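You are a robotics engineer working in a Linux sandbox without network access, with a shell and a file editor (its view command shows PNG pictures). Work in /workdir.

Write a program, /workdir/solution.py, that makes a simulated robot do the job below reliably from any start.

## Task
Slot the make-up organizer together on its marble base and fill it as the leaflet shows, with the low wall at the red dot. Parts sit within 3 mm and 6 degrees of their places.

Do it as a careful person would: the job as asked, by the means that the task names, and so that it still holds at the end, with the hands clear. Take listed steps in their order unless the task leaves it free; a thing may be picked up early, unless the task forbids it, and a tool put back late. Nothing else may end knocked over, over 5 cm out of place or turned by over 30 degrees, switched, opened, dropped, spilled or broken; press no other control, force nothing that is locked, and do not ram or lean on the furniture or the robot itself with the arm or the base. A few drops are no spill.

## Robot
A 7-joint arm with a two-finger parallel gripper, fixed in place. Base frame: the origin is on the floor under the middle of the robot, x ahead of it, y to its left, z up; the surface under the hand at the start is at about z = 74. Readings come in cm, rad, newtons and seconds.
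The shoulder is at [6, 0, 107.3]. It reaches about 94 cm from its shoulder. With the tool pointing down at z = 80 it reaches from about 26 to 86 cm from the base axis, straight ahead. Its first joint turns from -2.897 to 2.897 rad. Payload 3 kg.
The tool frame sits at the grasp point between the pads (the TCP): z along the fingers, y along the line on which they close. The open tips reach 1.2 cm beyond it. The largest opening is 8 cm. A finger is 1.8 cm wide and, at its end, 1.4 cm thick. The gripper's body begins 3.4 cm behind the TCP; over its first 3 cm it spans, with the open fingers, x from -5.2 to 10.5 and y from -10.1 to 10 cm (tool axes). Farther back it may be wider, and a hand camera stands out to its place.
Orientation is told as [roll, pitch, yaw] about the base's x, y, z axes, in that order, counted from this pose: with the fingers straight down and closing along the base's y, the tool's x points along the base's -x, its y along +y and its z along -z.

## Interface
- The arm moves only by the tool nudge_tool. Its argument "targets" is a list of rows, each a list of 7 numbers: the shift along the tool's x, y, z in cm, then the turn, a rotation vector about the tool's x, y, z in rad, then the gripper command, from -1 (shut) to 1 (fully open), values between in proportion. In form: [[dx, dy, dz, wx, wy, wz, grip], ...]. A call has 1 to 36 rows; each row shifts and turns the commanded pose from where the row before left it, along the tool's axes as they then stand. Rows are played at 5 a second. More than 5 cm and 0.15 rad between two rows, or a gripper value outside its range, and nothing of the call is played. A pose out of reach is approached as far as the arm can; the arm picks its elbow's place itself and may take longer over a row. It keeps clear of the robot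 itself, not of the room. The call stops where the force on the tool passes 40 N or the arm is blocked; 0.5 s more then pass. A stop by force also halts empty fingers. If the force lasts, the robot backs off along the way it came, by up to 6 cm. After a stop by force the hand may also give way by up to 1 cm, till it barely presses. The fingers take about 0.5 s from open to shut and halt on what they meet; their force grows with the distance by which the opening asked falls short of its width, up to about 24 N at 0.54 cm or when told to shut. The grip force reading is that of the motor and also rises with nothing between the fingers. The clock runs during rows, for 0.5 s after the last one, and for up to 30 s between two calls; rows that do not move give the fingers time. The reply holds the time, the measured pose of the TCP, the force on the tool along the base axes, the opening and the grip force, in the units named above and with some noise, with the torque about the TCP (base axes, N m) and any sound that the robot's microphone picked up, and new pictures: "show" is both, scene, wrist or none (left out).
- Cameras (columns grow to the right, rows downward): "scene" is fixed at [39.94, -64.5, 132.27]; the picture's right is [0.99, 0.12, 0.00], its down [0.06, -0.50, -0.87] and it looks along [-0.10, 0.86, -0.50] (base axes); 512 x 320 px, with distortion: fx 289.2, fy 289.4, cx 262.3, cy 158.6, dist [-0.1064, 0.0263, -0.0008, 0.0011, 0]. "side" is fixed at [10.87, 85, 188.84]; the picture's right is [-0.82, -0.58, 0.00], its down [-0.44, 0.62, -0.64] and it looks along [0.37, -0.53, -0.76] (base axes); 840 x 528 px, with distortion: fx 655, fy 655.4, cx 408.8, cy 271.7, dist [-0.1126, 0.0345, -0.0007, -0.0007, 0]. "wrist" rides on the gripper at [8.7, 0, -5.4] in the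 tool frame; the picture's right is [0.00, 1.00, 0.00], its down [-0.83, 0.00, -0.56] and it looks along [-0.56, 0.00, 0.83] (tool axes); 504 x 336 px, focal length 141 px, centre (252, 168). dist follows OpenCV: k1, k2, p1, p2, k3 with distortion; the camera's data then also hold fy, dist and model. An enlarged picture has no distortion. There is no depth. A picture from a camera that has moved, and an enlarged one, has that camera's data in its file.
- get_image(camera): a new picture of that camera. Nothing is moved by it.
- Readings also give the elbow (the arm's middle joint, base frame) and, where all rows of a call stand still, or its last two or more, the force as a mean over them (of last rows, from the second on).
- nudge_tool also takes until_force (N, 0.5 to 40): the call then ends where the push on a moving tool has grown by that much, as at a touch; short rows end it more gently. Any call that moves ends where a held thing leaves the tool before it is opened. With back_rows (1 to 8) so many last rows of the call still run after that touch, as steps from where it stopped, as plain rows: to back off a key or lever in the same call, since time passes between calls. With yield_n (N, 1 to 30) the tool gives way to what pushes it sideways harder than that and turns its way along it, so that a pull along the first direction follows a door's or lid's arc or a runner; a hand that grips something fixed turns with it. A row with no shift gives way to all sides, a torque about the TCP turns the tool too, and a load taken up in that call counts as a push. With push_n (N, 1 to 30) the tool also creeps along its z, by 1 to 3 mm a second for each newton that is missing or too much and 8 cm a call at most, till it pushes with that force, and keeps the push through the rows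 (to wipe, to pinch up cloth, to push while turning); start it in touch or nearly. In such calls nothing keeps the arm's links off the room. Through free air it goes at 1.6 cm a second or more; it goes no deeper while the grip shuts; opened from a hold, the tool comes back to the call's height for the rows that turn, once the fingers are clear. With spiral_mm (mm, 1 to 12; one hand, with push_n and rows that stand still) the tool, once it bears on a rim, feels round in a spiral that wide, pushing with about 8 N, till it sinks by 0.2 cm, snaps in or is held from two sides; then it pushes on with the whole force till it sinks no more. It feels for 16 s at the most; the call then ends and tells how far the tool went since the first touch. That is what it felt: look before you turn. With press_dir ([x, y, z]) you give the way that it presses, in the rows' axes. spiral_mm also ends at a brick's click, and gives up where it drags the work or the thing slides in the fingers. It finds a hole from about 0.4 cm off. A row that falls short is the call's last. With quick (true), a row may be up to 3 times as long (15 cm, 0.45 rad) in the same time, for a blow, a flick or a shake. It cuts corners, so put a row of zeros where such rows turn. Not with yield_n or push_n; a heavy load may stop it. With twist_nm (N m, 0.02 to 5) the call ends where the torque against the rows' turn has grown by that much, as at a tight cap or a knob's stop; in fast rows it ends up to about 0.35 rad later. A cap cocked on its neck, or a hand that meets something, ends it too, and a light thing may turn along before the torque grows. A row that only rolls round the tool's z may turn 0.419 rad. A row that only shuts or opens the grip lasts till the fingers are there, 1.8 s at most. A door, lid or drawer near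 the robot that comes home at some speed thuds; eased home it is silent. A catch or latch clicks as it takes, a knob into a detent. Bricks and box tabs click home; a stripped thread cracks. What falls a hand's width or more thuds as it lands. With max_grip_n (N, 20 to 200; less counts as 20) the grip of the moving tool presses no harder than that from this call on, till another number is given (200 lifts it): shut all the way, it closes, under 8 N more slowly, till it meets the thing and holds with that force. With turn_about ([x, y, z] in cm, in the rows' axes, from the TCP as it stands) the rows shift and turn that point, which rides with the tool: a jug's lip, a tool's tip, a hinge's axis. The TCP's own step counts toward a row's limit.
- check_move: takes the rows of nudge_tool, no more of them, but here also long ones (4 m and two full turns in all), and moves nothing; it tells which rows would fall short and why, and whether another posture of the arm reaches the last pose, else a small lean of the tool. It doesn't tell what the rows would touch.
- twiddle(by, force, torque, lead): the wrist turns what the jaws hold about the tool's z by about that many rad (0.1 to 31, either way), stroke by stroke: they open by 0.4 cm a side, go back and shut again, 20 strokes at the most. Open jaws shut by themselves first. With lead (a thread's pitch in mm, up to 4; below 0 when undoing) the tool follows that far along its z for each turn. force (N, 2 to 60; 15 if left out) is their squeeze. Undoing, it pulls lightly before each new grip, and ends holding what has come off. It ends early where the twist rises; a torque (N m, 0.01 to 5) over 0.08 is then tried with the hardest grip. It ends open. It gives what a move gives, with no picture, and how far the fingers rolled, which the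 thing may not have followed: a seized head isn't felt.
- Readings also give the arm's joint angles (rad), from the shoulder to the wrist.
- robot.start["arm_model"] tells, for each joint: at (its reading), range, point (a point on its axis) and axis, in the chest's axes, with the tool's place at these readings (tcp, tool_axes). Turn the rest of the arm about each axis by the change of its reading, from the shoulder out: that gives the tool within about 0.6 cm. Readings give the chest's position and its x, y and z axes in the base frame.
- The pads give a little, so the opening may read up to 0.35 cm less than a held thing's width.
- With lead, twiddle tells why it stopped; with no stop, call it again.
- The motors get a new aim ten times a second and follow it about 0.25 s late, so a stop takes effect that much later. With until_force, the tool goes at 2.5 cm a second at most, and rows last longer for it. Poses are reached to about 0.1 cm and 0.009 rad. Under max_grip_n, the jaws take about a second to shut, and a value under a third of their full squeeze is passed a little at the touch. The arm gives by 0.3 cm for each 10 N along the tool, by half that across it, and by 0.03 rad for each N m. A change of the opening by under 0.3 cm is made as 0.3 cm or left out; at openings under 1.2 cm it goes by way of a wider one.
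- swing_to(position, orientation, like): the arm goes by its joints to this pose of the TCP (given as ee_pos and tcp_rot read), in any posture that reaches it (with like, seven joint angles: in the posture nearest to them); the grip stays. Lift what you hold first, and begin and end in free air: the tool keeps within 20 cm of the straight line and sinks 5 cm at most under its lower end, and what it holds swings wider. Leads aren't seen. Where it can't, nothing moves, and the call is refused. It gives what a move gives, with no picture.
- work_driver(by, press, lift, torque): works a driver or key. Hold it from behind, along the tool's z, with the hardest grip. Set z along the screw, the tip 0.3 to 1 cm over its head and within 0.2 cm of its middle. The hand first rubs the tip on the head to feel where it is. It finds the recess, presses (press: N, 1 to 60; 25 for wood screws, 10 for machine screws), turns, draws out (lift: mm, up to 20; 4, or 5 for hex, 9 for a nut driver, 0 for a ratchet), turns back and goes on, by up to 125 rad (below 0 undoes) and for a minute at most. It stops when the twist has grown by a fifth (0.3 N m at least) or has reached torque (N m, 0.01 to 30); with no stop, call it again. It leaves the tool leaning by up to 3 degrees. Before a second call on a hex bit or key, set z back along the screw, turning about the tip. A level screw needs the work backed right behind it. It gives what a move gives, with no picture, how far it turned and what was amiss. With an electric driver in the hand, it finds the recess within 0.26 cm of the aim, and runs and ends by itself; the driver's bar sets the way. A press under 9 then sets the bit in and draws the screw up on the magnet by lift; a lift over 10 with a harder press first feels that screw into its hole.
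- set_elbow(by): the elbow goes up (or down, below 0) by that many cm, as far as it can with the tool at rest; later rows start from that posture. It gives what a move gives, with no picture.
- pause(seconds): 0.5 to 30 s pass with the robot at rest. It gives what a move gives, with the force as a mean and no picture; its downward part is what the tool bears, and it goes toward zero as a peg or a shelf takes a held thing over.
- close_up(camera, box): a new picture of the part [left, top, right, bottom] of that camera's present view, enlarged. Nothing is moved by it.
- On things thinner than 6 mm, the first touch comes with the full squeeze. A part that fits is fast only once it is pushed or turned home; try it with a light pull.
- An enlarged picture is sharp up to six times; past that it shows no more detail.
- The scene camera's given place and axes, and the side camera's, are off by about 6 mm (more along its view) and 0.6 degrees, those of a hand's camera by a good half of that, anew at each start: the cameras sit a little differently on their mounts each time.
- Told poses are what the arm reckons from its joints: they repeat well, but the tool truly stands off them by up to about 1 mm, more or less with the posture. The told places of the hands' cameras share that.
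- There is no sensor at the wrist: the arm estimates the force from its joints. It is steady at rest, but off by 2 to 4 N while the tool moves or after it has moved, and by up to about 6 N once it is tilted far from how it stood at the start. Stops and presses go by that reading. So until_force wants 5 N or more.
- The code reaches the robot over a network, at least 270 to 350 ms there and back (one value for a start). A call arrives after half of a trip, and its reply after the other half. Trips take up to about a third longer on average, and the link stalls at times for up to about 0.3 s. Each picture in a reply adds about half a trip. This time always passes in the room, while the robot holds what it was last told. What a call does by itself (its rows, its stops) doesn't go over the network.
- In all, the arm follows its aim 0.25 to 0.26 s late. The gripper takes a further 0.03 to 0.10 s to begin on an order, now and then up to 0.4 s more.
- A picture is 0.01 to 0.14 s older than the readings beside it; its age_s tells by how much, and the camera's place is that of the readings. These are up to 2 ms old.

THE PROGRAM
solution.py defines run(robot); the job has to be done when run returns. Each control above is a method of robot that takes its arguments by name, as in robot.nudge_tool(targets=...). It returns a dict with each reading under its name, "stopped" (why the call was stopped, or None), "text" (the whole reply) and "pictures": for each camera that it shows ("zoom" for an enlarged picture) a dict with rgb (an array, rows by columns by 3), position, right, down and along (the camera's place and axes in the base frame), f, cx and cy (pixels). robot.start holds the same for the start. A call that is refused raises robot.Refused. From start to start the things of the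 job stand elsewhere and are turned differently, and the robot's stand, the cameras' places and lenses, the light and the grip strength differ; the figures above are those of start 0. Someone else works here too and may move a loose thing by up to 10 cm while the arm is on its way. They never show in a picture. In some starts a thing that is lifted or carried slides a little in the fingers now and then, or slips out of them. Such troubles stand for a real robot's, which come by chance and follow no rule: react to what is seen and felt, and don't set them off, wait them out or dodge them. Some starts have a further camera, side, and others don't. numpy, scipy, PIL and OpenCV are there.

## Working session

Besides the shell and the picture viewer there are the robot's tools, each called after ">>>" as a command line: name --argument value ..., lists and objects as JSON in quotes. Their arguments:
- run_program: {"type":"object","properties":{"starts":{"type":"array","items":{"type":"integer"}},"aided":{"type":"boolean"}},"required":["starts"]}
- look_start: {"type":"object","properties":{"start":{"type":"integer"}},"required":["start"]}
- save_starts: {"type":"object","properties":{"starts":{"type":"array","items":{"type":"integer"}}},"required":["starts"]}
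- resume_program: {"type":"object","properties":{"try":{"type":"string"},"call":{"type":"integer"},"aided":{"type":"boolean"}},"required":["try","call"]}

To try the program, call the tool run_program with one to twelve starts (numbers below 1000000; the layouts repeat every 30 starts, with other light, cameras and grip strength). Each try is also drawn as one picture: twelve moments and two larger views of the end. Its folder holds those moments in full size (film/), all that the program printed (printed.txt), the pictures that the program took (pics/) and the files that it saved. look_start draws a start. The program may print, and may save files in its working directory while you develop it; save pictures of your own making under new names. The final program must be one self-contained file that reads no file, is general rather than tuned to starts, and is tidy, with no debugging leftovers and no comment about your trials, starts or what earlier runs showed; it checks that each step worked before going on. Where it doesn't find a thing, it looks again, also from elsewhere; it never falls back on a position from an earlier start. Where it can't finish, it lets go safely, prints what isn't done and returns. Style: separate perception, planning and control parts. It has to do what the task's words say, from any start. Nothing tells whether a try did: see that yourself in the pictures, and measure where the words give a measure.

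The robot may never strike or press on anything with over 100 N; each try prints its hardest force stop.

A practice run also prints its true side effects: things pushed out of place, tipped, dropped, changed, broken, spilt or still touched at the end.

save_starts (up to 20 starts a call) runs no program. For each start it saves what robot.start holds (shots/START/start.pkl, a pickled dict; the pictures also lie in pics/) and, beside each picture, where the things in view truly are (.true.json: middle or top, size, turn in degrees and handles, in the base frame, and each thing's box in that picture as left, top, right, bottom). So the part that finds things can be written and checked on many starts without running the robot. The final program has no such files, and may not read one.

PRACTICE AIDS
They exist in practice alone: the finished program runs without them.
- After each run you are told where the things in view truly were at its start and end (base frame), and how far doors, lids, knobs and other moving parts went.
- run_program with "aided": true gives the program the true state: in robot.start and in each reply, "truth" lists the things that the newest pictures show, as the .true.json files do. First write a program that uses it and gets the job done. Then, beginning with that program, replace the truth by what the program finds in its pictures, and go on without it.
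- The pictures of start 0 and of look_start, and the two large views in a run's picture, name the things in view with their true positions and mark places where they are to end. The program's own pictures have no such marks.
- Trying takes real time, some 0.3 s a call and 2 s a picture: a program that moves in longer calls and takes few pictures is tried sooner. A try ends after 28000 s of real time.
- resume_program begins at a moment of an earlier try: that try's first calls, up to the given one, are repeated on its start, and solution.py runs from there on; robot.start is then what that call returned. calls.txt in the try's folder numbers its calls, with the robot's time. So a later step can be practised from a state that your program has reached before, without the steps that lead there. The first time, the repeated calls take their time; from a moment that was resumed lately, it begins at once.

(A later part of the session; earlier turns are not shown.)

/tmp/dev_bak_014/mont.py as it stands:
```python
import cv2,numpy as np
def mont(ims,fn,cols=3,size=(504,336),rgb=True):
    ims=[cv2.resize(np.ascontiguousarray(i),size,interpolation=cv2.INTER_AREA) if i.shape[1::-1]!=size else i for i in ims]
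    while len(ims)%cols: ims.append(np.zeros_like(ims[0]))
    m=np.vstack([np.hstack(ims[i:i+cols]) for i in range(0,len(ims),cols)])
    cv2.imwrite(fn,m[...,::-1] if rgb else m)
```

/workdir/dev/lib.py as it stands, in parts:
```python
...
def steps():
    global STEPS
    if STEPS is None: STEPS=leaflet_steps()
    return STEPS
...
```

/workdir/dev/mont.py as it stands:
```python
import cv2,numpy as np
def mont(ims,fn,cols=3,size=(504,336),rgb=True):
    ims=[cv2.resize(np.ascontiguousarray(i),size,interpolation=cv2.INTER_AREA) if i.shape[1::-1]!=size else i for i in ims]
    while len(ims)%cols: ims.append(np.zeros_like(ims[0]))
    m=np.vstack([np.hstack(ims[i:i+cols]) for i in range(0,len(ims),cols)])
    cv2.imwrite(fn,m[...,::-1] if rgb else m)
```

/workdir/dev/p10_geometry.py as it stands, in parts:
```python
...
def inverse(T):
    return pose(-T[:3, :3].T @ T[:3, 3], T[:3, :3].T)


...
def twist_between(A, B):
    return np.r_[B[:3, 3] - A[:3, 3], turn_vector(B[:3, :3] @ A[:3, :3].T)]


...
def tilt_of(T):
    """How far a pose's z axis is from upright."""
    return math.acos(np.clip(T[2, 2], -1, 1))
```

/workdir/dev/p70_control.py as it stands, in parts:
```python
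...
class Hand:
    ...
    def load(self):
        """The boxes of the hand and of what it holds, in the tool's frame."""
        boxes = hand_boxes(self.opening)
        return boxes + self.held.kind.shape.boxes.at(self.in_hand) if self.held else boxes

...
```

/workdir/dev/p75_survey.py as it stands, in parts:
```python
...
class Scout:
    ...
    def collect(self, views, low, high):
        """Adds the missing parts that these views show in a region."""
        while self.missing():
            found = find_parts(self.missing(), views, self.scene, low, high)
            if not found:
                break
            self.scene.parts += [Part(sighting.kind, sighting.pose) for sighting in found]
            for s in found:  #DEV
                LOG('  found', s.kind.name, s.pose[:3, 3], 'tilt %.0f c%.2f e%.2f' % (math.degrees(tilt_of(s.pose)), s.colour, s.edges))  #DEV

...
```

View /workdir/pics/a.png

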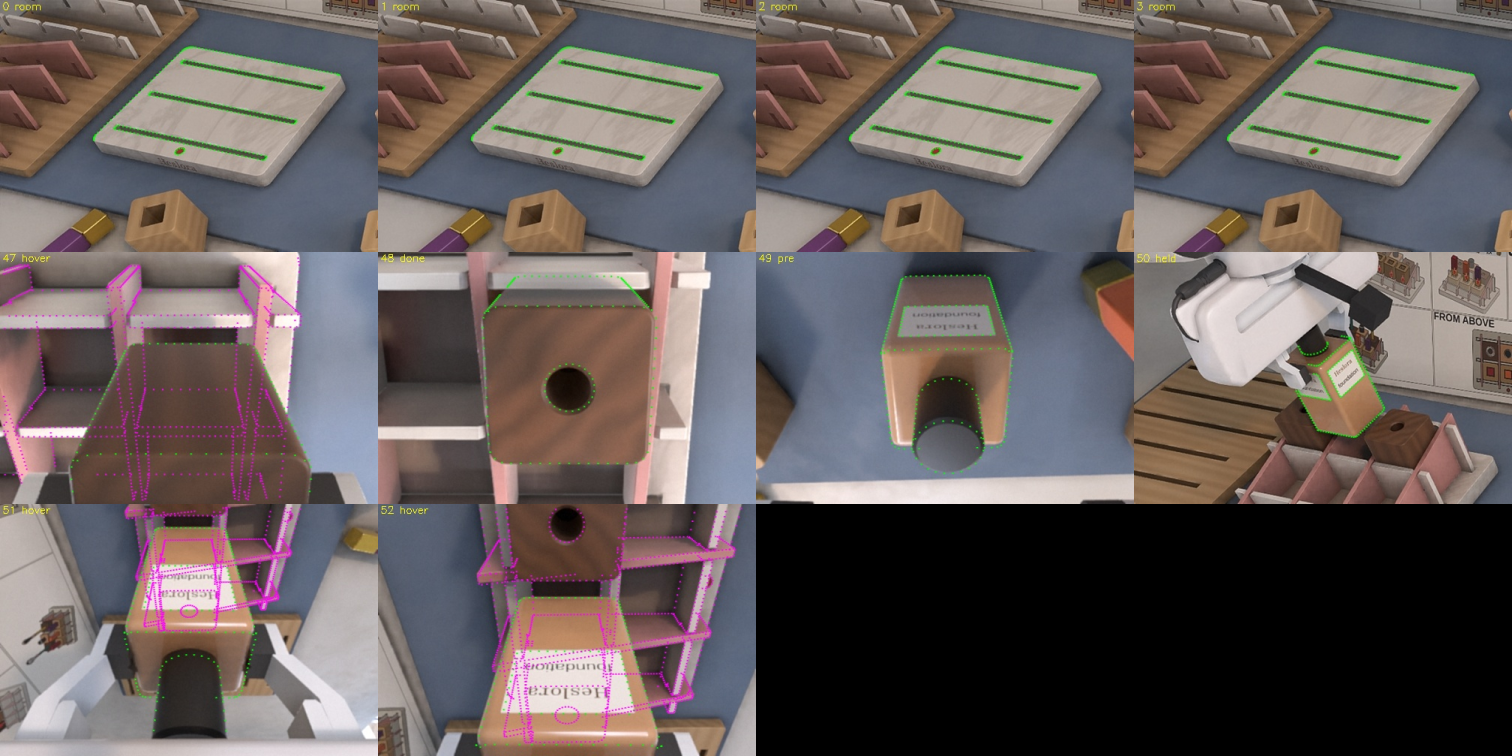

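```bash
cd /workdir/dev; export OMP_NUM_THREADS=1 OPENBLAS_NUM_THREADS=1; ls ../runs/015*/d*held.pkl | wc -l; du -sh ../runs/015_start35; cat > t22.py <<'E'
from lib import *
import collections
K={s.kind.name:s.kind for s in steps()}
rows=collections.defaultdict(list)
for f in sorted(glob.glob('../runs/015*/d*held.pkl')):
    D=pickle.load(open(f,'rb')); T=D['T']; F=D['fit']; tool=D['tool']
    tr=[t for t in (D['truth'] or []) if np.linalg.norm(np.subtract(t['centre'],F[:3,3]))<2.5]
    d=twist_between(inverse(tool)@T,inverse(tool)@F)
    e=F[:3,3]-tr[0]['centre'] if tr else np.full(3,np.nan)
    big=np.linalg.norm(d[:3])>.3 or abs(d[4])>.04
    if big or (tr and np.abs(e).max()>.33): print(f[13:26],D['kind'][:9].ljust(9),'moved',d[[0,2,4]],'err',e,'tilt %.0f'%math.degrees(tilt_of(F)),tr[0]['tilt'] if tr else '')
    rows[D['kind']].append(e)
for k,v in rows.items(): print(k.ljust(16),len(v),np.nanmedian(v,0),np.nanstd(v,0))
E
python3 t22.py 2>/dev/null
```

```text
216
78M	../runs/015_start35
tart30/d071_h pale hold moved [-0.53  0.23 -0.02] err [ 0.15  0.24 -0.02] tilt 1 1
tart34/d030_h pink wall moved [ 0.25  1.63 -0.09] err [-0.26 -0.12  0.21] tilt 5 1
tart34/d031_h pink wall moved [-0.16  0.42  0.08] err [-0.09 -0.11 -0.11] tilt 1 1
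tart34/d050_h yellow br moved [-0.36  0.34  0.03] err [nan nan nan] tilt 90 
tart35/d005_h tall wall moved [-0.12  0.07 -0.  ] err [-0.14 -0.   -0.34] tilt 0 0
tart35/d015_h low wall  moved [-0.07  0.39  0.03] err [-0.14 -0.07 -0.61] tilt 2 0
tart35/d016_h low wall  moved [ 0.03 -0.01 -0.  ] err [-0.15 -0.1  -0.6 ] tilt 2 0
tart35/d021_h pink wall moved [-0.3   0.03  0.  ] err [-0.26 -0.14 -0.21] tilt 0 0
tart35/d027_h pink wall moved [-0.26  0.08  0.  ] err [-0.3  -0.07 -0.18] tilt 0 0
tart35/d033_h pink wall moved [-0.28  0.05  0.  ] err [-0.21 -0.13 -0.18] tilt 0 0
tart35/d069_h pale hold moved [-0.03 -0.01 -0.01] err [-0.12 -0.03 -0.36] tilt 0 1
tart35/d107_h orange li moved [-0.22  0.12  0.04] err [-0.23  0.03 -0.3 ] tilt 2 1
tart35/d112_h purple li moved [-0.29  0.22  0.03] err [-0.2   0.04 -0.35] tilt 2 0
tart35/d113_h purple li moved [-0.04  0.   -0.01] err [-0.24 -0.   -0.35] tilt 2 0
tart35/d118_h teal brus moved [-0.14  0.29 -0.02] err [nan nan nan] tilt 1 
tart35/d136_h yellow br moved [-0.1   0.54  0.  ] err [nan nan nan] tilt 0 
tart40/d010_h medium wa moved [-0.3   0.08 -0.01] err [ 0.    0.12 -0.05] tilt 1 0
tart44/d080_h teal brus moved [-0.36  0.16 -0.02] err [nan nan nan] tilt 86 
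tart44/d084_h pale hold moved [-0.14  0.07 -0.07] err [ 0.01 -0.03 -0.18] tilt 4 1
tart44/d088_h pale hold moved [ 0.07 -0.08  0.  ] err [-0.25 -0.03 -0.33] tilt 1 11
tart44/d091_h pale hold moved [0.4  0.05 0.25] err [-0.02 -0.   -0.23] tilt 15 15
tart58/d048_h dark hold moved [ 0.35  0.05 -0.03] err [ 0.15  0.04 -0.03] tilt 2 0
tart58/d066_h bottle    moved [ 0.16 -0.29 -0.02] err [-0.02  0.06 -0.06] tilt 1 0
tart61/d005_h tall wall moved [-0.39  0.22 -0.01] err [ 0.09 -0.25 -0.21] tilt 1 0
tart61/d011_h medium wa moved [-0.36  0.48  0.01] err [ 0.06 -0.28 -0.46] tilt 1 0
tart61/d012_h medium wa moved [ 0.01 -0.01 -0.  ] err [ 0.06 -0.27 -0.45] tilt 1 0
tart61/d017_h low wall  moved [-0.41  0.28 -0.01] err [ 0.09 -0.34 -0.3 ] tilt 1 0
tart61/d018_h low wall  moved [ 0. -0.  0.] err [ 0.1  -0.34 -0.3 ] tilt 1 1
tart61/d061_h dark hold moved [ 0.11 -0.11  0.04] err [-0.03  0.06 -0.12] tilt 2 2
tart61/d069_h bottle    moved [ 0.19 -0.31 -0.  ] err [-0.05 -0.11 -0.05] tilt 0 0
tart66/d021_h low wall  moved [-0.33  0.41 -0.01] err [ 0.01  0.41 -0.5 ] tilt 0 0
tart66/d022_h low wall  moved [ 0. -0.  0.] err [ 0.01  0.4  -0.49] tilt 0 0
tart85/d035_h pink wall moved [-0.11 -0.    0.04] err [-0.08  0.07 -0.11] tilt 3 0
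tart85/d045_h dark hold moved [-0.12  0.66  0.  ] err [ 0.2  -0.36 -0.58] tilt 0 0
tart85/d046_h dark hold moved [ 0.02 -0.02 -0.  ] err [ 0.23 -0.38 -0.58] tilt 0 0
tart85/d079_h orange li moved [ 0.15  0.04 -0.08] err [ 0.12 -0.03 -0.08] tilt 5 1
tall wall        16 [-0.01  0.07 -0.17] [0.06 0.17 0.07]
medium wall      15 [-0.    0.05 -0.15] [0.06 0.13 0.12]
low wall         15 [ 0.01 -0.04 -0.22] [0.07 0.2  0.2 ]
pink wall        53 [-0.08  0.01 -0.11] [0.09 0.08 0.08]
dark holder      39 [-0.06  0.02 -0.13] [0.09 0.1  0.11]
bottle           12 [-0.02  0.03 -0.05] [0.05 0.1  0.08]
pale holder      27 [-0.02 -0.03 -0.19] [0.1  0.08 0.09]
yellow brush     10 [nan nan nan] [nan nan nan]
red lipstick     4 [-0.07  0.04 -0.14] [0.05 0.05 0.08]
orange lipstick  7 [ 0.12 -0.01 -0.09] [0.14 0.02 0.09]
purple lipstick  5 [-0.13 -0.   -0.1 ] [0.09 0.05 0.14]
teal brush       13 [nan nan nan] [nan nan nan]
```

```bash
cd /workdir; ls; ls dev; wc -l dev/p*.py
```

```text
dev
pics
runs
shots
solution.py
start0
basic.py
build.py
cal.pkl
cal0.py
cal3.py
col0.py
col1.py
collect.py
colours.pkl
devtools.py
ed.py
edge0.py
grip0.py
lib.py
lint.py
mont.py
mount0.pkl
mount3.pkl
mv.py
o1.txt
o2.txt
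p00_head.py
p10_geometry.py
p20_shapes.py
p25_kit.py
p30_vision.py
p35_scene.py
p40_find.py
p45_site.py
p50_arm.py
p60_plan.py
p70_control.py
p75_survey.py
p80_work.py
rect.py
t1.py
t10.py
t11.py
t12.py
t13.py
t14.py
t15.py
t16.py
t17.py
t18.py
t19.py
t2.py
t20.py
t21.py
t22.py
t3.py
t4.py
t5.py
t6.py
t7.py
t8.py
t9.py
t_arm.py
tri.py
x_step.py
x_walls.py
     9 dev/p00_head.py
    71 dev/p10_geometry.py
   348 dev/p20_shapes.py
   199 dev/p25_kit.py
   187 dev/p30_vision.py
    58 dev/p35_scene.py
   240 dev/p40_find.py
    98 dev/p45_site.py
   100 dev/p50_arm.py
   329 dev/p60_plan.py
   108 dev/p70_control.py
   181 dev/p75_survey.py
   280 dev/p80_work.py
  2208 total
```

```bash
cd /workdir/dev; cat p00_head.py p10_geometry.py p20_shapes.py p25_kit.py
```

```text
import itertools
import math
from dataclasses import dataclass, replace

import cv2
import numpy as np
from scipy import ndimage
from scipy.spatial import ConvexHull
from scipy.spatial.transform import Rotation
# ======================================================================================
# Geometry helpers (poses are 4x4 matrices; lengths in cm, angles in rad)
# ======================================================================================

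X, Y, Z = np.eye(3)
TOOL_DOWN = np.diag([-1.0, 1.0, -1.0])


def turn(vector):
    return cv2.Rodrigues(np.asarray(vector, float))[0]


def turn_vector(matrix):
    return Rotation.from_matrix(matrix).as_rotvec()


def pose(position=(0, 0, 0), rotation=np.eye(3)):
    result = np.eye(4)
    result[:3, :3], result[:3, 3] = rotation, position
    return result


def inverse(T):
    return pose(-T[:3, :3].T @ T[:3, 3], T[:3, :3].T)


def apply(T, points):
    return np.asarray(points, float) @ T[:3, :3].T + T[:3, 3]


def shifted(T, offset):
    return pose(T[:3, 3] + offset, T[:3, :3])


def twisted(T, twist):
    """The pose shifted and turned about its own origin, along the outer axes."""
    return pose(T[:3, 3] + twist[:3], turn(twist[3:]) @ T[:3, :3])


def twist_between(A, B):
    return np.r_[B[:3, 3] - A[:3, 3], turn_vector(B[:3, :3] @ A[:3, :3].T)]


def gap_between(A, B):
    twist = twist_between(A, B)
    return np.linalg.norm(twist[:3]), np.linalg.norm(twist[3:])


def unit(vectors):
    vectors = np.asarray(vectors, float)
    return vectors / np.maximum(np.linalg.norm(vectors, axis=-1, keepdims=True), 1e-9)


def box_corners(low, high):
    return np.array(list(itertools.product(*zip(low, high))), float)


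def times(matrices, vectors):
    return (matrices @ np.asarray(vectors)[..., None])[..., 0]


def poses_between(A, B, step, angle=0.1):
    """Evenly spaced poses on the straight way from A to B, without A."""
    twist = twist_between(A, B)
    count = max(1, math.ceil(max(np.divide(gap_between(A, B), (step, angle))) - 1e-6))
    return [twisted(A, twist * k / count) for k in range(1, count + 1)]


def tilt_of(T):
    """How far a pose's z axis is from upright."""
    return math.acos(np.clip(T[2, 2], -1, 1))
# ======================================================================================
# Models of the parts and of the hand
# ======================================================================================

class Boxes:
    """A set of oriented boxes: centres, axes (as columns) and half sizes."""

    def __init__(self, centres=(), axes=(), halves=()):
        self.centres = np.reshape(centres, (-1, 3))
        self.axes = np.reshape(axes, (-1, 3, 3))
        self.halves = np.reshape(halves, (-1, 3))

    @classmethod
    def spanning(cls, low, high):
        return cls(np.add(low, high) / 2, np.eye(3), np.abs(np.subtract(high, low)) / 2)

    def __add__(self, other):
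        return Boxes(np.r_[self.centres, other.centres], np.r_[self.axes, other.axes],
                     np.r_[self.halves, other.halves])

    def __len__(self):
        return len(self.centres)

    def at(self, T):
        return Boxes(apply(T, self.centres), T[:3, :3] @ self.axes, self.halves)

    def grown(self, margin):
        return Boxes(self.centres, self.axes, np.maximum(self.halves + margin, 0.02))

    def only(self, chosen):
        return Boxes(self.centres[chosen], self.axes[chosen], self.halves[chosen])

    @property
    def extents(self):
        """The half sizes along the outer axes."""
        return times(np.abs(self.axes), self.halves)

    @property
    def tops(self):
        return self.centres[:, 2] + self.extents[:, 2]

    def local(self, points):
        """The coordinates of points in each box, as an array by axis, box and point."""
        lines = self.axes.transpose(2, 0, 1)
        return lines @ np.reshape(points, (-1, 3)).T - (lines * self.centres).sum(2)[..., None]

    def distance(self, points):
        """The signed distance of each point from the nearest box."""
        outside = np.abs(self.local(points)) - self.halves.T[..., None]
        each = np.sqrt((np.maximum(outside, 0) ** 2).sum(0)) + np.minimum(outside.max(0), 0)
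        return each.min(0, initial=np.inf).reshape(np.shape(points)[:-1])

    def hide(self, points, eye):
        """Which of the points can't be seen from the eye."""
        if not len(self) or not len(points):
            return np.zeros(len(points), bool)
        low, high = np.minimum(points.min(0), eye), np.maximum(points.max(0), eye)
        near = self.only((np.abs(self.centres - (low + high) / 2)
                          < self.extents + (high - low) / 2).all(1))
        start, halves = near.local(eye), near.halves.T[..., None]
        pace = 1 / (near.local(points) - start + 1e-11)
        middle, spread = -start * pace, halves * np.abs(pace)
        enter, leave = (middle - spread).max(0), (middle + spread).min(0)
        return ((enter < leave) & (enter < 1) & (leave > 0)).any(0)

    def gap(self, other, limit=3.0):
        """The least gap between the two sets (negative where they overlap), up to a limit."""
        if not len(self) or not len(other):
            return limit
        offsets = other.centres - self.centres[:, None]
        i, j = np.nonzero((np.abs(offsets) - self.extents[:, None] - other.extents < limit).all(-1))
        if not len(i):
            return limit
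        mine, theirs = np.swapaxes(self.axes[i], 1, 2), np.swapaxes(other.axes[j], 1, 2)
        crossed = np.cross(mine[:, :, None], theirs[:, None]).reshape(-1, 9, 3)
        lines = np.concatenate([mine, theirs, unit(crossed)], 1)
        gaps = np.abs(times(lines, offsets[i, j]))
        gaps -= times(np.abs(lines @ self.axes[i]), self.halves[i])
        gaps -= times(np.abs(lines @ other.axes[j]), other.halves[j])
        gaps[np.linalg.norm(lines, axis=2) < 0.5] = -np.inf
        return min(limit, gaps.max(1).min())

    def along(self, poses):
        """The boxes at all of these poses."""
        poses = np.asarray(poses)[:, None]
        return Boxes(times(poses[..., :3, :3], self.centres) + poses[..., :3, 3],
                     poses[..., :3, :3] @ self.axes, np.tile(self.halves, (len(poses), 1)))

    def corners(self):
        signs = box_corners([-1] * 3, [1] * 3)
        offsets = np.einsum("bij,bkj->bki", self.axes, signs * self.halves[:, None])
        return (self.centres[:, None] + offsets).reshape(-1, 3)


class Shape:
    """A rigid thing as points along its edges, coloured points on its skin, and boxes."""

    def __init__(self, size, spacing=0.3):
        self.size, self.spacing = np.array(size, float), spacing
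        self.boxes = Boxes()
        self.edges = np.zeros((0, 4, 3))  # point, tangent and the normals of both faces
        self.sharp = np.zeros(0, bool)  # others show only where they are the outline
        self.fillets = np.zeros(0)  # the radii by which the edges are rounded
        self.skin = np.zeros((0, 2, 3))  # point, and normal times area
        self.colours = []

    def edge(self, a, b, face, other_face, sharp=True, fillet=0.0):
        length = np.linalg.norm(b - a)
        count = max(3 if sharp and length > 0.45 else 1, round(length / self.spacing))
        points = a + (b - a) * (np.arange(count)[:, None] + 0.5) / count
        rows = [[point, unit(b - a), face, other_face] for point in points]
        self.edges = np.r_[self.edges, rows]
        self.sharp = np.r_[self.sharp, [sharp] * count]
        self.fillets = np.r_[self.fillets, [fillet] * count]

    def keep(self, chosen):
        self.edges, self.sharp, self.fillets = (
            values[chosen] for values in (self.edges, self.sharp, self.fillets))

    def join(self, other, T):
        """Takes in the edges and boxes of another shape that stands at T."""
        edges = other.edges @ T[:3, :3].T
        edges[:, 0] += T[:3, 3]
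        self.edges, self.sharp = np.r_[self.edges, edges], np.r_[self.sharp, other.sharp]
        self.fillets = np.r_[self.fillets, other.fillets]
        self.boxes += other.boxes.at(T)

    def mark(self, outline, z, frame=np.eye(4), facing=1):
        """A closed line on a flat face, such as the rim of a hole."""
        points = apply(frame, np.c_[outline, np.full(len(outline), z)])
        for a, b in zip(points, np.roll(points, -1, 0)):
            self.edge(a, b, frame[:3, 2] * facing, frame[:3, 2] * facing)

    def prism(self, outline, low, high, fillet=0.0, frame=np.eye(4), top_outline=None):
        """The edges of an anticlockwise outline, drawn out along z."""
        rings = [np.c_[ring, np.full(len(ring), z)] for ring, z in
                 ((outline, low), (outline if top_outline is None else top_outline, high))]
        sides = unit(np.cross(np.roll(rings[0], -1, 0) - rings[0], rings[1] - rings[0]))
        R = frame[:3, :3]
        for i, side in enumerate(sides):
            for ring, cap in zip(rings, (-Z, Z)):
                a, b = apply(frame, ring[[i, (i + 1) % len(ring)]])
                self.edge(a, b, R @ side, R @ cap, top_outline is None, fillet)
            a, b = apply(frame, [rings[0][i], rings[1][i]])
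            self.edge(a, b, R @ side, R @ sides[i - 1], sharp=side @ sides[i - 1] < 0.6)

    def block(self, low, high, colour, frame=np.eye(4), grain=0.7):
        """A box with a skin; colour is a name, or a function of the point on the skin."""
        low, high = np.array(low, float), np.array(high, float)
        self.boxes += Boxes.spanning(low, high).at(frame)
        counts = np.maximum(np.round((high - low) / grain), 1).astype(int)
        ticks = [a + (b - a) * (np.arange(n) + 0.5) / n for a, b, n in zip(low, high, counts)]
        cell = (high - low) / counts
        for axis, (level, sign) in itertools.product(range(3), ((low, -1), (high, 1))):
            grid = [[level[axis]] if k == axis else ticks[k] for k in range(3)]
            points = apply(frame, list(itertools.product(*grid)))
            normal = frame[:3, axis] * sign * cell.prod() / cell[axis]
            self.skin = np.r_[self.skin, [[point, normal] for point in points]]
            self.colours += [colour(point) if callable(colour) else colour for point in points]


def rectangle(a, b, x=0.0, y=0.0):
    return np.array([[a, b], [-a, b], [-a, -b], [a, -b]]) + [x, y]


def circle(radius, x=0.0, y=0.0, count=24):
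    angles = np.arange(count) * math.tau / count
    return radius * np.c_[np.cos(angles), np.sin(angles)] + [x, y]


def rounded(a, b, radius):
    angles = np.linspace(0, math.pi / 2, 4)
    return np.concatenate([
        corner + radius * np.c_[np.cos(angles + k * math.pi / 2), np.sin(angles + k * math.pi / 2)]
        for k, corner in enumerate(rectangle(a - radius, b - radius))])


PITCH = 5.5  # from groove to groove and from slot to slot
GROOVE_DEPTH = 0.8
BASE_HEIGHT = 1.8
MAT_HEIGHT = 0.8
WALL = 0.5
LIPSTICK_HOLE = 3.0
BRUSH_HOLE = 4.0
SLOPE = 1.4 / PITCH  # of the pink walls' tops
UPRIGHT = pose(rotation=turn(X * math.pi / 2))  # stands an outline up in the x-z plane


def base_shape():
    """The origin is in the middle of the top; the red dot lies towards -x."""
    shape = Shape([16, 22, BASE_HEIGHT], 0.5)
    shape.prism(rounded(8, 11, 1.0), -BASE_HEIGHT, 0, 0.05)
    shape.keep(shape.edges[:, 0, 2] > -0.1)
    shape.sharp[:] = False
    for x in (-PITCH, 0, PITCH):
        shape.mark(rectangle(0.3, 9.77, x), -0.12)
    shape.mark(circle(0.49, -6.95, count=12), 0)
    shape.boxes = Boxes.spanning([-8, -11, -BASE_HEIGHT], [8, 11, 0])
    return shape


# What is fixed to the table, from the middle of the base's top as it is first found.
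FURNITURE = {
    "mat": ((-14.7, -39, -2.6), (16.5, 38.9, -1.8)),
    "rack": ((-13.05, 15.3, -1.8), (15.2, 36.7, -0.7)),
    "stand": ((11.85, -35, -1.8), (15.15, -25, 1.2)),
    "table": ((-40.6, -65, -7), (39.9, 66, -2.6)),
    "room wall": ((39.9, -170, -7), (50, 170, 120)),
}
RACK_SLOTS = [np.array([-11.5 + 4.2 * k, 26, -1.5]) for k in range(7)]


def furniture_shape():
    shape = Shape([0, 0, 0], 1.0)
    for name in ("mat", "rack", "stand"):
        low, high = np.array(FURNITURE[name])
        shape.mark(rectangle(*(high - low)[:2] / 2, *(high + low)[:2] / 2), high[2])
    return shape


def leaflet_shape():
    """A sheet that leans back towards +x on a foot; the origin is under its lower edge."""
    shape = Shape([15, 42, 26], 0.8)
    sheet = pose(Z * 0.5, turn(-Y * math.radians(60)))
    for lines in (rectangle(14.85, 21, 14.85), rectangle(14.05, 20.2, 14.85)):
        shape.mark(lines, 0, sheet)
    for a, b in (([9.5, -20], [9.5, 20]), ([18.3, -20], [18.3, 20]), ([1, 0], [26, 0])):
        shape.edge(*apply(sheet, [a + [0], b + [0]]), sheet[:3, 2], sheet[:3, 2])
    shape.boxes = (Boxes.spanning([0, -21, -0.8], [29.7, 21, 0]).at(sheet)
                   + Boxes.spanning([0, -21, 0], [15, 21, 0.5]))
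    return shape


def white_wall_shape(height):
    shape = Shape([19.4, WALL, height], 0.25)
    top, floor = height / 2, height / 2 - (height - GROOVE_DEPTH) / 2
    outline = [(-9.7, -top), (9.7, -top), (9.7, top)]
    for x in np.array([1.5, 0.5, -0.5, -1.5]) * PITCH:
        outline += [(x + 0.45, top), (x + 0.3, top - 0.15), (x + 0.3, floor),
                    (x - 0.3, floor), (x - 0.3, top - 0.15), (x - 0.45, top)]
    shape.prism(np.array(outline + [(-9.7, top)]), -WALL / 2, WALL / 2, 0.04, UPRIGHT)
    shape.block(-shape.size / 2, shape.size / 2, "white", grain=1.0)
    return shape


def pink_wall_shape():
    """The tall end lies towards +x."""
    shape = Shape([14, WALL, 6.2], 0.25)
    outline = [(-7, -3.1)]
    for x in (-PITCH, 0, PITCH):
        roof = -3.1 + (4.4 + x * SLOPE) / 2
        outline += [(x - 0.3, -3.1), (x - 0.3, roof), (x + 0.3, roof), (x + 0.3, -3.1)]
    outline += [(7, -3.1), (7, 1.3 + 7 * SLOPE), (-7, 1.3 - 7 * SLOPE)]
    shape.prism(np.array(outline), -WALL / 2, WALL / 2, 0.04, UPRIGHT)
    ridge = pose([0, 0, 1.3], turn(-Y * math.atan(SLOPE)))
    shape.block([-7.2, -WALL / 2, -2.0], [6.8, WALL / 2, 0], "pink", ridge)
    shape.block([-7, -WALL / 2, -3.1], [0, WALL / 2, -1.6], "pink")
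    shape.block([0, -WALL / 2, -3.1], [7, WALL / 2, 0.2], "pink")
    return shape


def holder_shape(height, wood, hole):
    shape = Shape([4.8, 4.8, height])
    shape.prism(rounded(2.4, 2.4, 0.5), -height / 2, height / 2, 0.13)
    shape.mark(hole, height / 2 - 0.1)

    def colour(point):
        in_hole = point[2] > height / 2 - 0.01 and np.abs(point[:2]).max() < hole.max() - 0.2
        return "hole" if in_hole else wood

    shape.block(-shape.size / 2, shape.size / 2, colour)
    return shape


def bottle_shape():
    shape = Shape([4.8, 4.8, 11.2])
    shape.prism(rounded(2.4, 2.4, 0.4), -5.6, 3.0, 0.25)
    shape.prism(circle(1.2), 3.0, 5.6, 0.1)
    for k in range(4):
        shape.mark(rectangle(1.8, 1.5, 0, 0.45), 2.4,
                   pose(rotation=turn(Z * k * math.pi / 2)) @ UPRIGHT)

    def colour(point):
        on_label = abs(point[2] - 0.45) < 1.5 and np.abs(point[:2]).min() < 1.8
        return "white" if on_label else "peach"

    shape.block([-2.4, -2.4, -5.6], [2.4, 2.4, 3.0], colour)
    shape.block([-1.1, -1.1, 3.0], [1.1, 1.1, 5.6], "black")
    return shape


def lipstick_shape(colour):
    shape = Shape([2, 2, 7.4], 0.25)
    shape.prism(rounded(1, 1, 0.2), -3.7, 3.7, 0.16)
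    seam = np.c_[rectangle(1, 1), [-0.9] * 4]
    for a, b in zip(seam, np.roll(seam, -1, 0)):
        face = unit((a + b) * [1, 1, 0])
        shape.edge(a, b, face, face)
    shape.block(-shape.size / 2, shape.size / 2,
                lambda point: "gold" if point[2] < -0.9 else colour, grain=0.5)
    return shape


def brush_shape(colour, head_radius):
    shape = Shape([1.2, 1.2, 15], 0.4)
    shape.prism(circle(0.58), -7.5, 2.0)
    shape.prism(circle(0.63), 2.0, 4.0)
    shape.prism(circle(0.6), 4.0, 6.4, top_outline=circle(head_radius))
    shape.prism(circle(head_radius), 6.4, 7.5, top_outline=circle(head_radius * 0.55))
    shape.block([-0.5, -0.5, -7.5], [0.5, 0.5, 2.0], colour, grain=0.5)
    shape.boxes += Boxes.spanning([-0.6, -0.6, 2.0], [0.6, 0.6, 4.8])
    shape.boxes += Boxes.spanning([-0.9 * head_radius] * 2 + [4.8], [0.9 * head_radius] * 2 + [7.5])
    return shape


def finger_shape(opening):
    """The lines of the fingers that show sharply in the wrist camera."""
    shape = Shape([1.8, opening + 2.9, 1.8], 0.06)
    for side, line in itertools.product((1, -1), (((0.985, -0.45), (0.985, 0.8)),
                                                  ((1.465, -0.45), (1.465, 0.8)),
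                                                  ((0.4, 1.1), (1.3, 1.1)))):
        shape.edge(*(np.array([0.9, side * (opening / 2 + y), z]) for y, z in line), X, X)
    return shape


def finger_boxes(opening):
    """The pads, shanks and roots of both fingers, in the tool's frame."""
    boxes = Boxes()
    for side in (1, -1):
        for width, inner, outer, back, front in ((0.9, 0, 1.45, -0.6, 1.2),
                                                 (1.0, 1.0, 2.0, -1.4, -0.6),
                                                 (1.05, 1.0, 2.55, -3.4, -1.4)):
            boxes += Boxes.spanning([-width, side * (opening / 2 + inner), back],
                                    [width, side * (opening / 2 + outer), front])
    return boxes


HAND_BODY = (Boxes.spanning([-2.0, -10.1, -6.0], [2.0, 10.1, -3.4])
             + Boxes.spanning([-3.0, -10.3, -11.3], [3.0, 10.3, -6.0])
             + Boxes.spanning([-5.3, -1.7, -8.4], [-2.0, 1.7, -4.7])
             + Boxes.spanning([-3.4, -9.0, -15.6], [3.4, 4.5, -11.3])
             + Boxes.spanning([-1.5, 4.5, -13.0], [1.5, 10.3, -11.3]))
HAND_CAMERA = (Boxes([9.25, 0, -6.85], turn(-Y * 0.593), [1.35, 1.35, 1.35])
               + Boxes([5.6, 0, -8.9], turn(-Y * 0.4), [3.0, 0.5, 0.5]))


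def hand_boxes(opening):
    return finger_boxes(opening) + HAND_BODY + HAND_CAMERA
# ======================================================================================
# The kit: sorts of parts, ways to hold them, and the leaflet's steps
# ======================================================================================

@dataclass
class Grasp:
    tool: np.ndarray  # the tool's pose in the part's frame
    width: float
    cost: float


class Kind:
    """A sort of part. Each spot to hold it by is a closing axis, a pad centre, a width, a cost."""

    def __init__(self, name, shape, turns, spots, sunk=0.0):
        self.name, self.shape, self.height = name, shape, shape.size[2]
        self.sunk = sunk  # how deep it may stand in the furniture
        self.flat, self.round = shape.size[1] == WALL, turns > 4
        self.hollow = "hole" in shape.colours
        self.symmetries = np.array([pose(rotation=turn(Z * math.tau * k / turns))
                                    for k in range(turns)])
        self.lying = pose(Z * shape.size[0] / 2, turn(Y * math.pi / 2))
        self.skin = Skin(shape)
        self.stances = [turn(X * math.pi / 2 * k) for k in (0, 1, 3 if self.flat else 2)]
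        self.grasps = []
        for (axis, pad, width, cost), roll in itertools.product(spots, range(48)):
            ahead = turn(axis * roll * math.tau / 48) @ (X if axis[2] else -Z)
            tool = pose(pad - 0.3 * ahead, np.c_[np.cross(axis, ahead), axis, ahead])
            if (HAND_BODY + HAND_CAMERA).at(tool).gap(shape.boxes) > 0.35:
                self.grasps.append(Grasp(tool, width, cost))


def white_wall(name, height):
    spots = [(Y, np.array([x, 0, height / 2 - depth]), WALL, 0.12 * abs(x) + cost)
             for x in (0, 4.2, -4.2, 5.5, -5.5, 6.8, -6.8, 8.3, -8.3)
             for depth, cost in ((1.0, 0), (0.5, 0.5))]
    return Kind(name, white_wall_shape(height), 2, spots, GROOVE_DEPTH)


def pink_wall():
    spots = [(axis, np.array([x, 0, 1.3 + x * SLOPE - 1.1]), WALL, 0.15 * abs(x - 1))
             for axis in (Y, -Y) for x in (-2.75, 2.2, 2.75)]
    return Kind("pink wall", pink_wall_shape(), 1, spots, GROOVE_DEPTH)


def block(name, shape, levels):
    """A square part; levels are the heights of the pads over its middle, with their costs."""
    half = shape.size[0] / 2
    sideways = [(0, 0)] + [(sign * max(half - 0.9, 0.6), 0.8) for sign in (1, -1)]
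    return Kind(name, shape, 4, [(Y, np.array([x, 0, z]), 2 * half, cost + extra)
                                 for z, cost in levels for x, extra in sideways])


def lipstick(colour):
    return block(f"{colour} lipstick", lipstick_shape(colour), [(2.6, 0), (1.6, 0.2), (0, 1)])


def brush(colour, head_radius):
    spots = [(Y, np.array([x, 0, z]), 1.2, cost + 1.5 * abs(x))
             for z, cost in ((3.0, 0), (1.0, 0.3), (-1.0, 1)) for x in (0, 0.6, -0.6)]
    kind = Kind(f"{colour} brush", brush_shape(colour, head_radius), 24, spots, 3.0)
    slope = (head_radius - 0.58) / 13.9
    kind.lying = pose(Z * (0.58 + 7.5 * slope), turn(Y * (math.pi / 2 - slope)))
    head = kind.shape.boxes.only([-1]).grown(0.2)
    for grasp in kind.grasps:  # the head should not hide the tip from the wrist camera
        grasp.cost += 4 * head.hide(-7 * Z[None], apply(grasp.tool, HAND_CAMERA.centres[0] + 1.4 * Z))[0]
    return kind


@dataclass(eq=False)
class Step:
    kind: Kind
    seat: np.ndarray  # the part's pose in the base's frame
    depth: float  # how far the part goes down from where it first engages
    host: "Step" = None  # the step of the holder that it goes into


def leaflet_steps():
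    """The steps in the leaflet's order. Seen from the red dot, +y is to the left."""
    def step(kind, x, y, foot, depth, yaw=0.0):
        return Step(kind, pose([x, y, foot + kind.height / 2], turn(Z * yaw)), depth)

    def filling(kind, host, depth):
        return Step(kind, shifted(host.seat, Z * ((host.kind.height + kind.height) / 2 - depth)),
                    depth, host)

    pink = pink_wall()
    dark = block("dark holder", holder_shape(7.4, "dark", circle(0.72)),
                 [(2.9, 0), (3.3, 0.5), (1.8, 0.1), (0.5, 0.5), (-2.4, 1)])
    pale = block("pale holder", holder_shape(5.4, "pale", rectangle(1.12, 1.12)),
                 [(2.0, 0), (2.4, 0.6), (1.0, 0.1), (-1.4, 1)])
    bottle = block("bottle", bottle_shape(), [(2.3, 0), (1.0, 0.3), (-1.0, 0.6)])
    bottle.grasps += Kind("cap", bottle.shape, 4, [(Y, Z * 4.3, 2.4, 0.6)]).grasps
    whites = [step(white_wall(name, height), x, 0, -GROOVE_DEPTH, GROOVE_DEPTH, math.pi / 2)
              for name, height, x in (("tall wall", 6.6, PITCH), ("medium wall", 5.2, 0),
                                      ("low wall", 3.8, -PITCH))]
    pinks = [step(pink, 0, y * PITCH, 0, 5.8) for y in (-1.5, -0.5, 0.5, 1.5)]
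    back = [step(kind, PITCH / 2, y, 0, 5.8) for kind, y in ((dark, PITCH), (dark, -PITCH), (bottle, 0))]
    front = [step(pale, -PITCH / 2, y, 0, 4.4) for y in (PITCH, -PITCH, 0)]
    lipsticks = [filling(lipstick(colour), front[k], LIPSTICK_HOLE)
                 for colour, k in (("red", 0), ("orange", 2), ("purple", 1))]
    brushes = [filling(brush("teal", 1.4), back[0], BRUSH_HOLE),
               filling(brush("yellow", 1.1), back[1], BRUSH_HOLE)]
    return whites + pinks + back + front + lipsticks + brushes


class Part:
    def __init__(self, kind, T):
        self.kind, self.pose = kind, T
        self.step = None  # the step that it serves, once it is in the organizer
        self.handy = False  # whether it has been stood on a free spot
        self.troubles = 0

    @property
    def boxes(self):
        return self.kind.shape.boxes.at(self.pose)


class Scene:
    """What is known of the table: the base, the things that stay, and the parts."""

    def __init__(self, table):
        self.table = table
        self.base_shape, self.base = base_shape(), None
        self.fixtures = {"table": Boxes.spanning([20, -150, table - 5], [150, 150, table])}
        self.parts = []

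    def furnish(self, T):
        self.table = T[2, 3] - BASE_HEIGHT - MAT_HEIGHT
        self.fixtures.update({name: Boxes.spanning(*corners).at(T)
                              for name, corners in FURNITURE.items()})

    def obstacles(self, *without):
        boxes = sum(self.fixtures.values(), Boxes())
        if self.base is not None:
            boxes += self.base_shape.boxes.at(self.base)
        return sum((part.boxes for part in self.parts if part not in without), boxes)

    def floor(self, points):
        """The height of the table or the mat under each point."""
        level = np.asarray(points) * [1, 1, 0] + Z * (self.table + MAT_HEIGHT / 2)
        return self.table + MAT_HEIGHT * (self.fixtures["mat"].distance(level) < 0)

    def region(self, centre=None, radius=np.inf):
        """The corners of the space over the table in which loose parts may be."""
        corners = self.fixtures["table"].corners()
        low, high = corners.min(0) + 1, corners.max(0) - 1
        if centre is not None:
            low, high = np.maximum(low, centre - radius), np.minimum(high, centre + radius)
        return np.r_[low[:2], self.table + 0.8], np.r_[high[:2], self.table + 13]

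    def loose(self):
        return [part for part in self.parts if part.step is None]

    def seated(self, step):
        return next((part for part in self.parts if part.step is step), None)

    def assembly(self, *without):
        """The base and what is seated on it, as one shape in the base's frame."""
        shape = base_shape()
        for part in self.parts:
            if part.step and part not in without:
                shape.join(part.kind.shape, inverse(self.base) @ part.pose)
        return shape

    def seat(self, step):
        """Where a step's part belongs: on the base, or in its holder as that stands."""
        T = self.base @ step.seat
        host = step.host and self.seated(step.host)
        if host:
            offset = turn_vector(nearest_turn(host.kind, host.pose, self.base)[:3, :3] @ self.base[:3, :3].T)
            T = pose(np.r_[host.pose[:2, 3], T[2, 3]], turn(offset * Z) @ T[:3, :3])
        return T

    def in_place(self, part, step):
        seat = self.seat(step)
        if part.kind.round:  # a brush leans in its hole, and its height shows poorly
            return np.abs(part.pose - seat)[:3, 3].max() < 0.9 and tilt_of(part.pose) < 0.11
        shift, angle = gap_between(seat, nearest_turn(part.kind, part.pose, seat))
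        return shift < 0.35 and angle < (0.04 if part.kind.flat else 0.09)

    def locked(self, part):
        """Whether parts that were put in later keep this one from coming out."""
        later = [other for other in self.parts[self.parts.index(part) + 1:] if other.step]
        if part.step and part.kind.flat:
            return any(not other.kind.flat or other.boxes.gap(part.boxes) < 0 for other in later)
        return bool(part.step) and any(other.step.host is part.step for other in later)

    def record(self, part, step):
        """Notes a part as seated; the parts are listed in the order in which they went in."""
        self.parts.remove(part)
        self.parts.append(part)
        part.step = step


def nearest_turn(kind, T, other):
    """The pose of a part that looks the same as T and is turned most like the other one."""
    return max((T @ symmetry for symmetry in kind.symmetries),
               key=lambda turned: (turned[:3, :3] * other[:3, :3]).sum())
```

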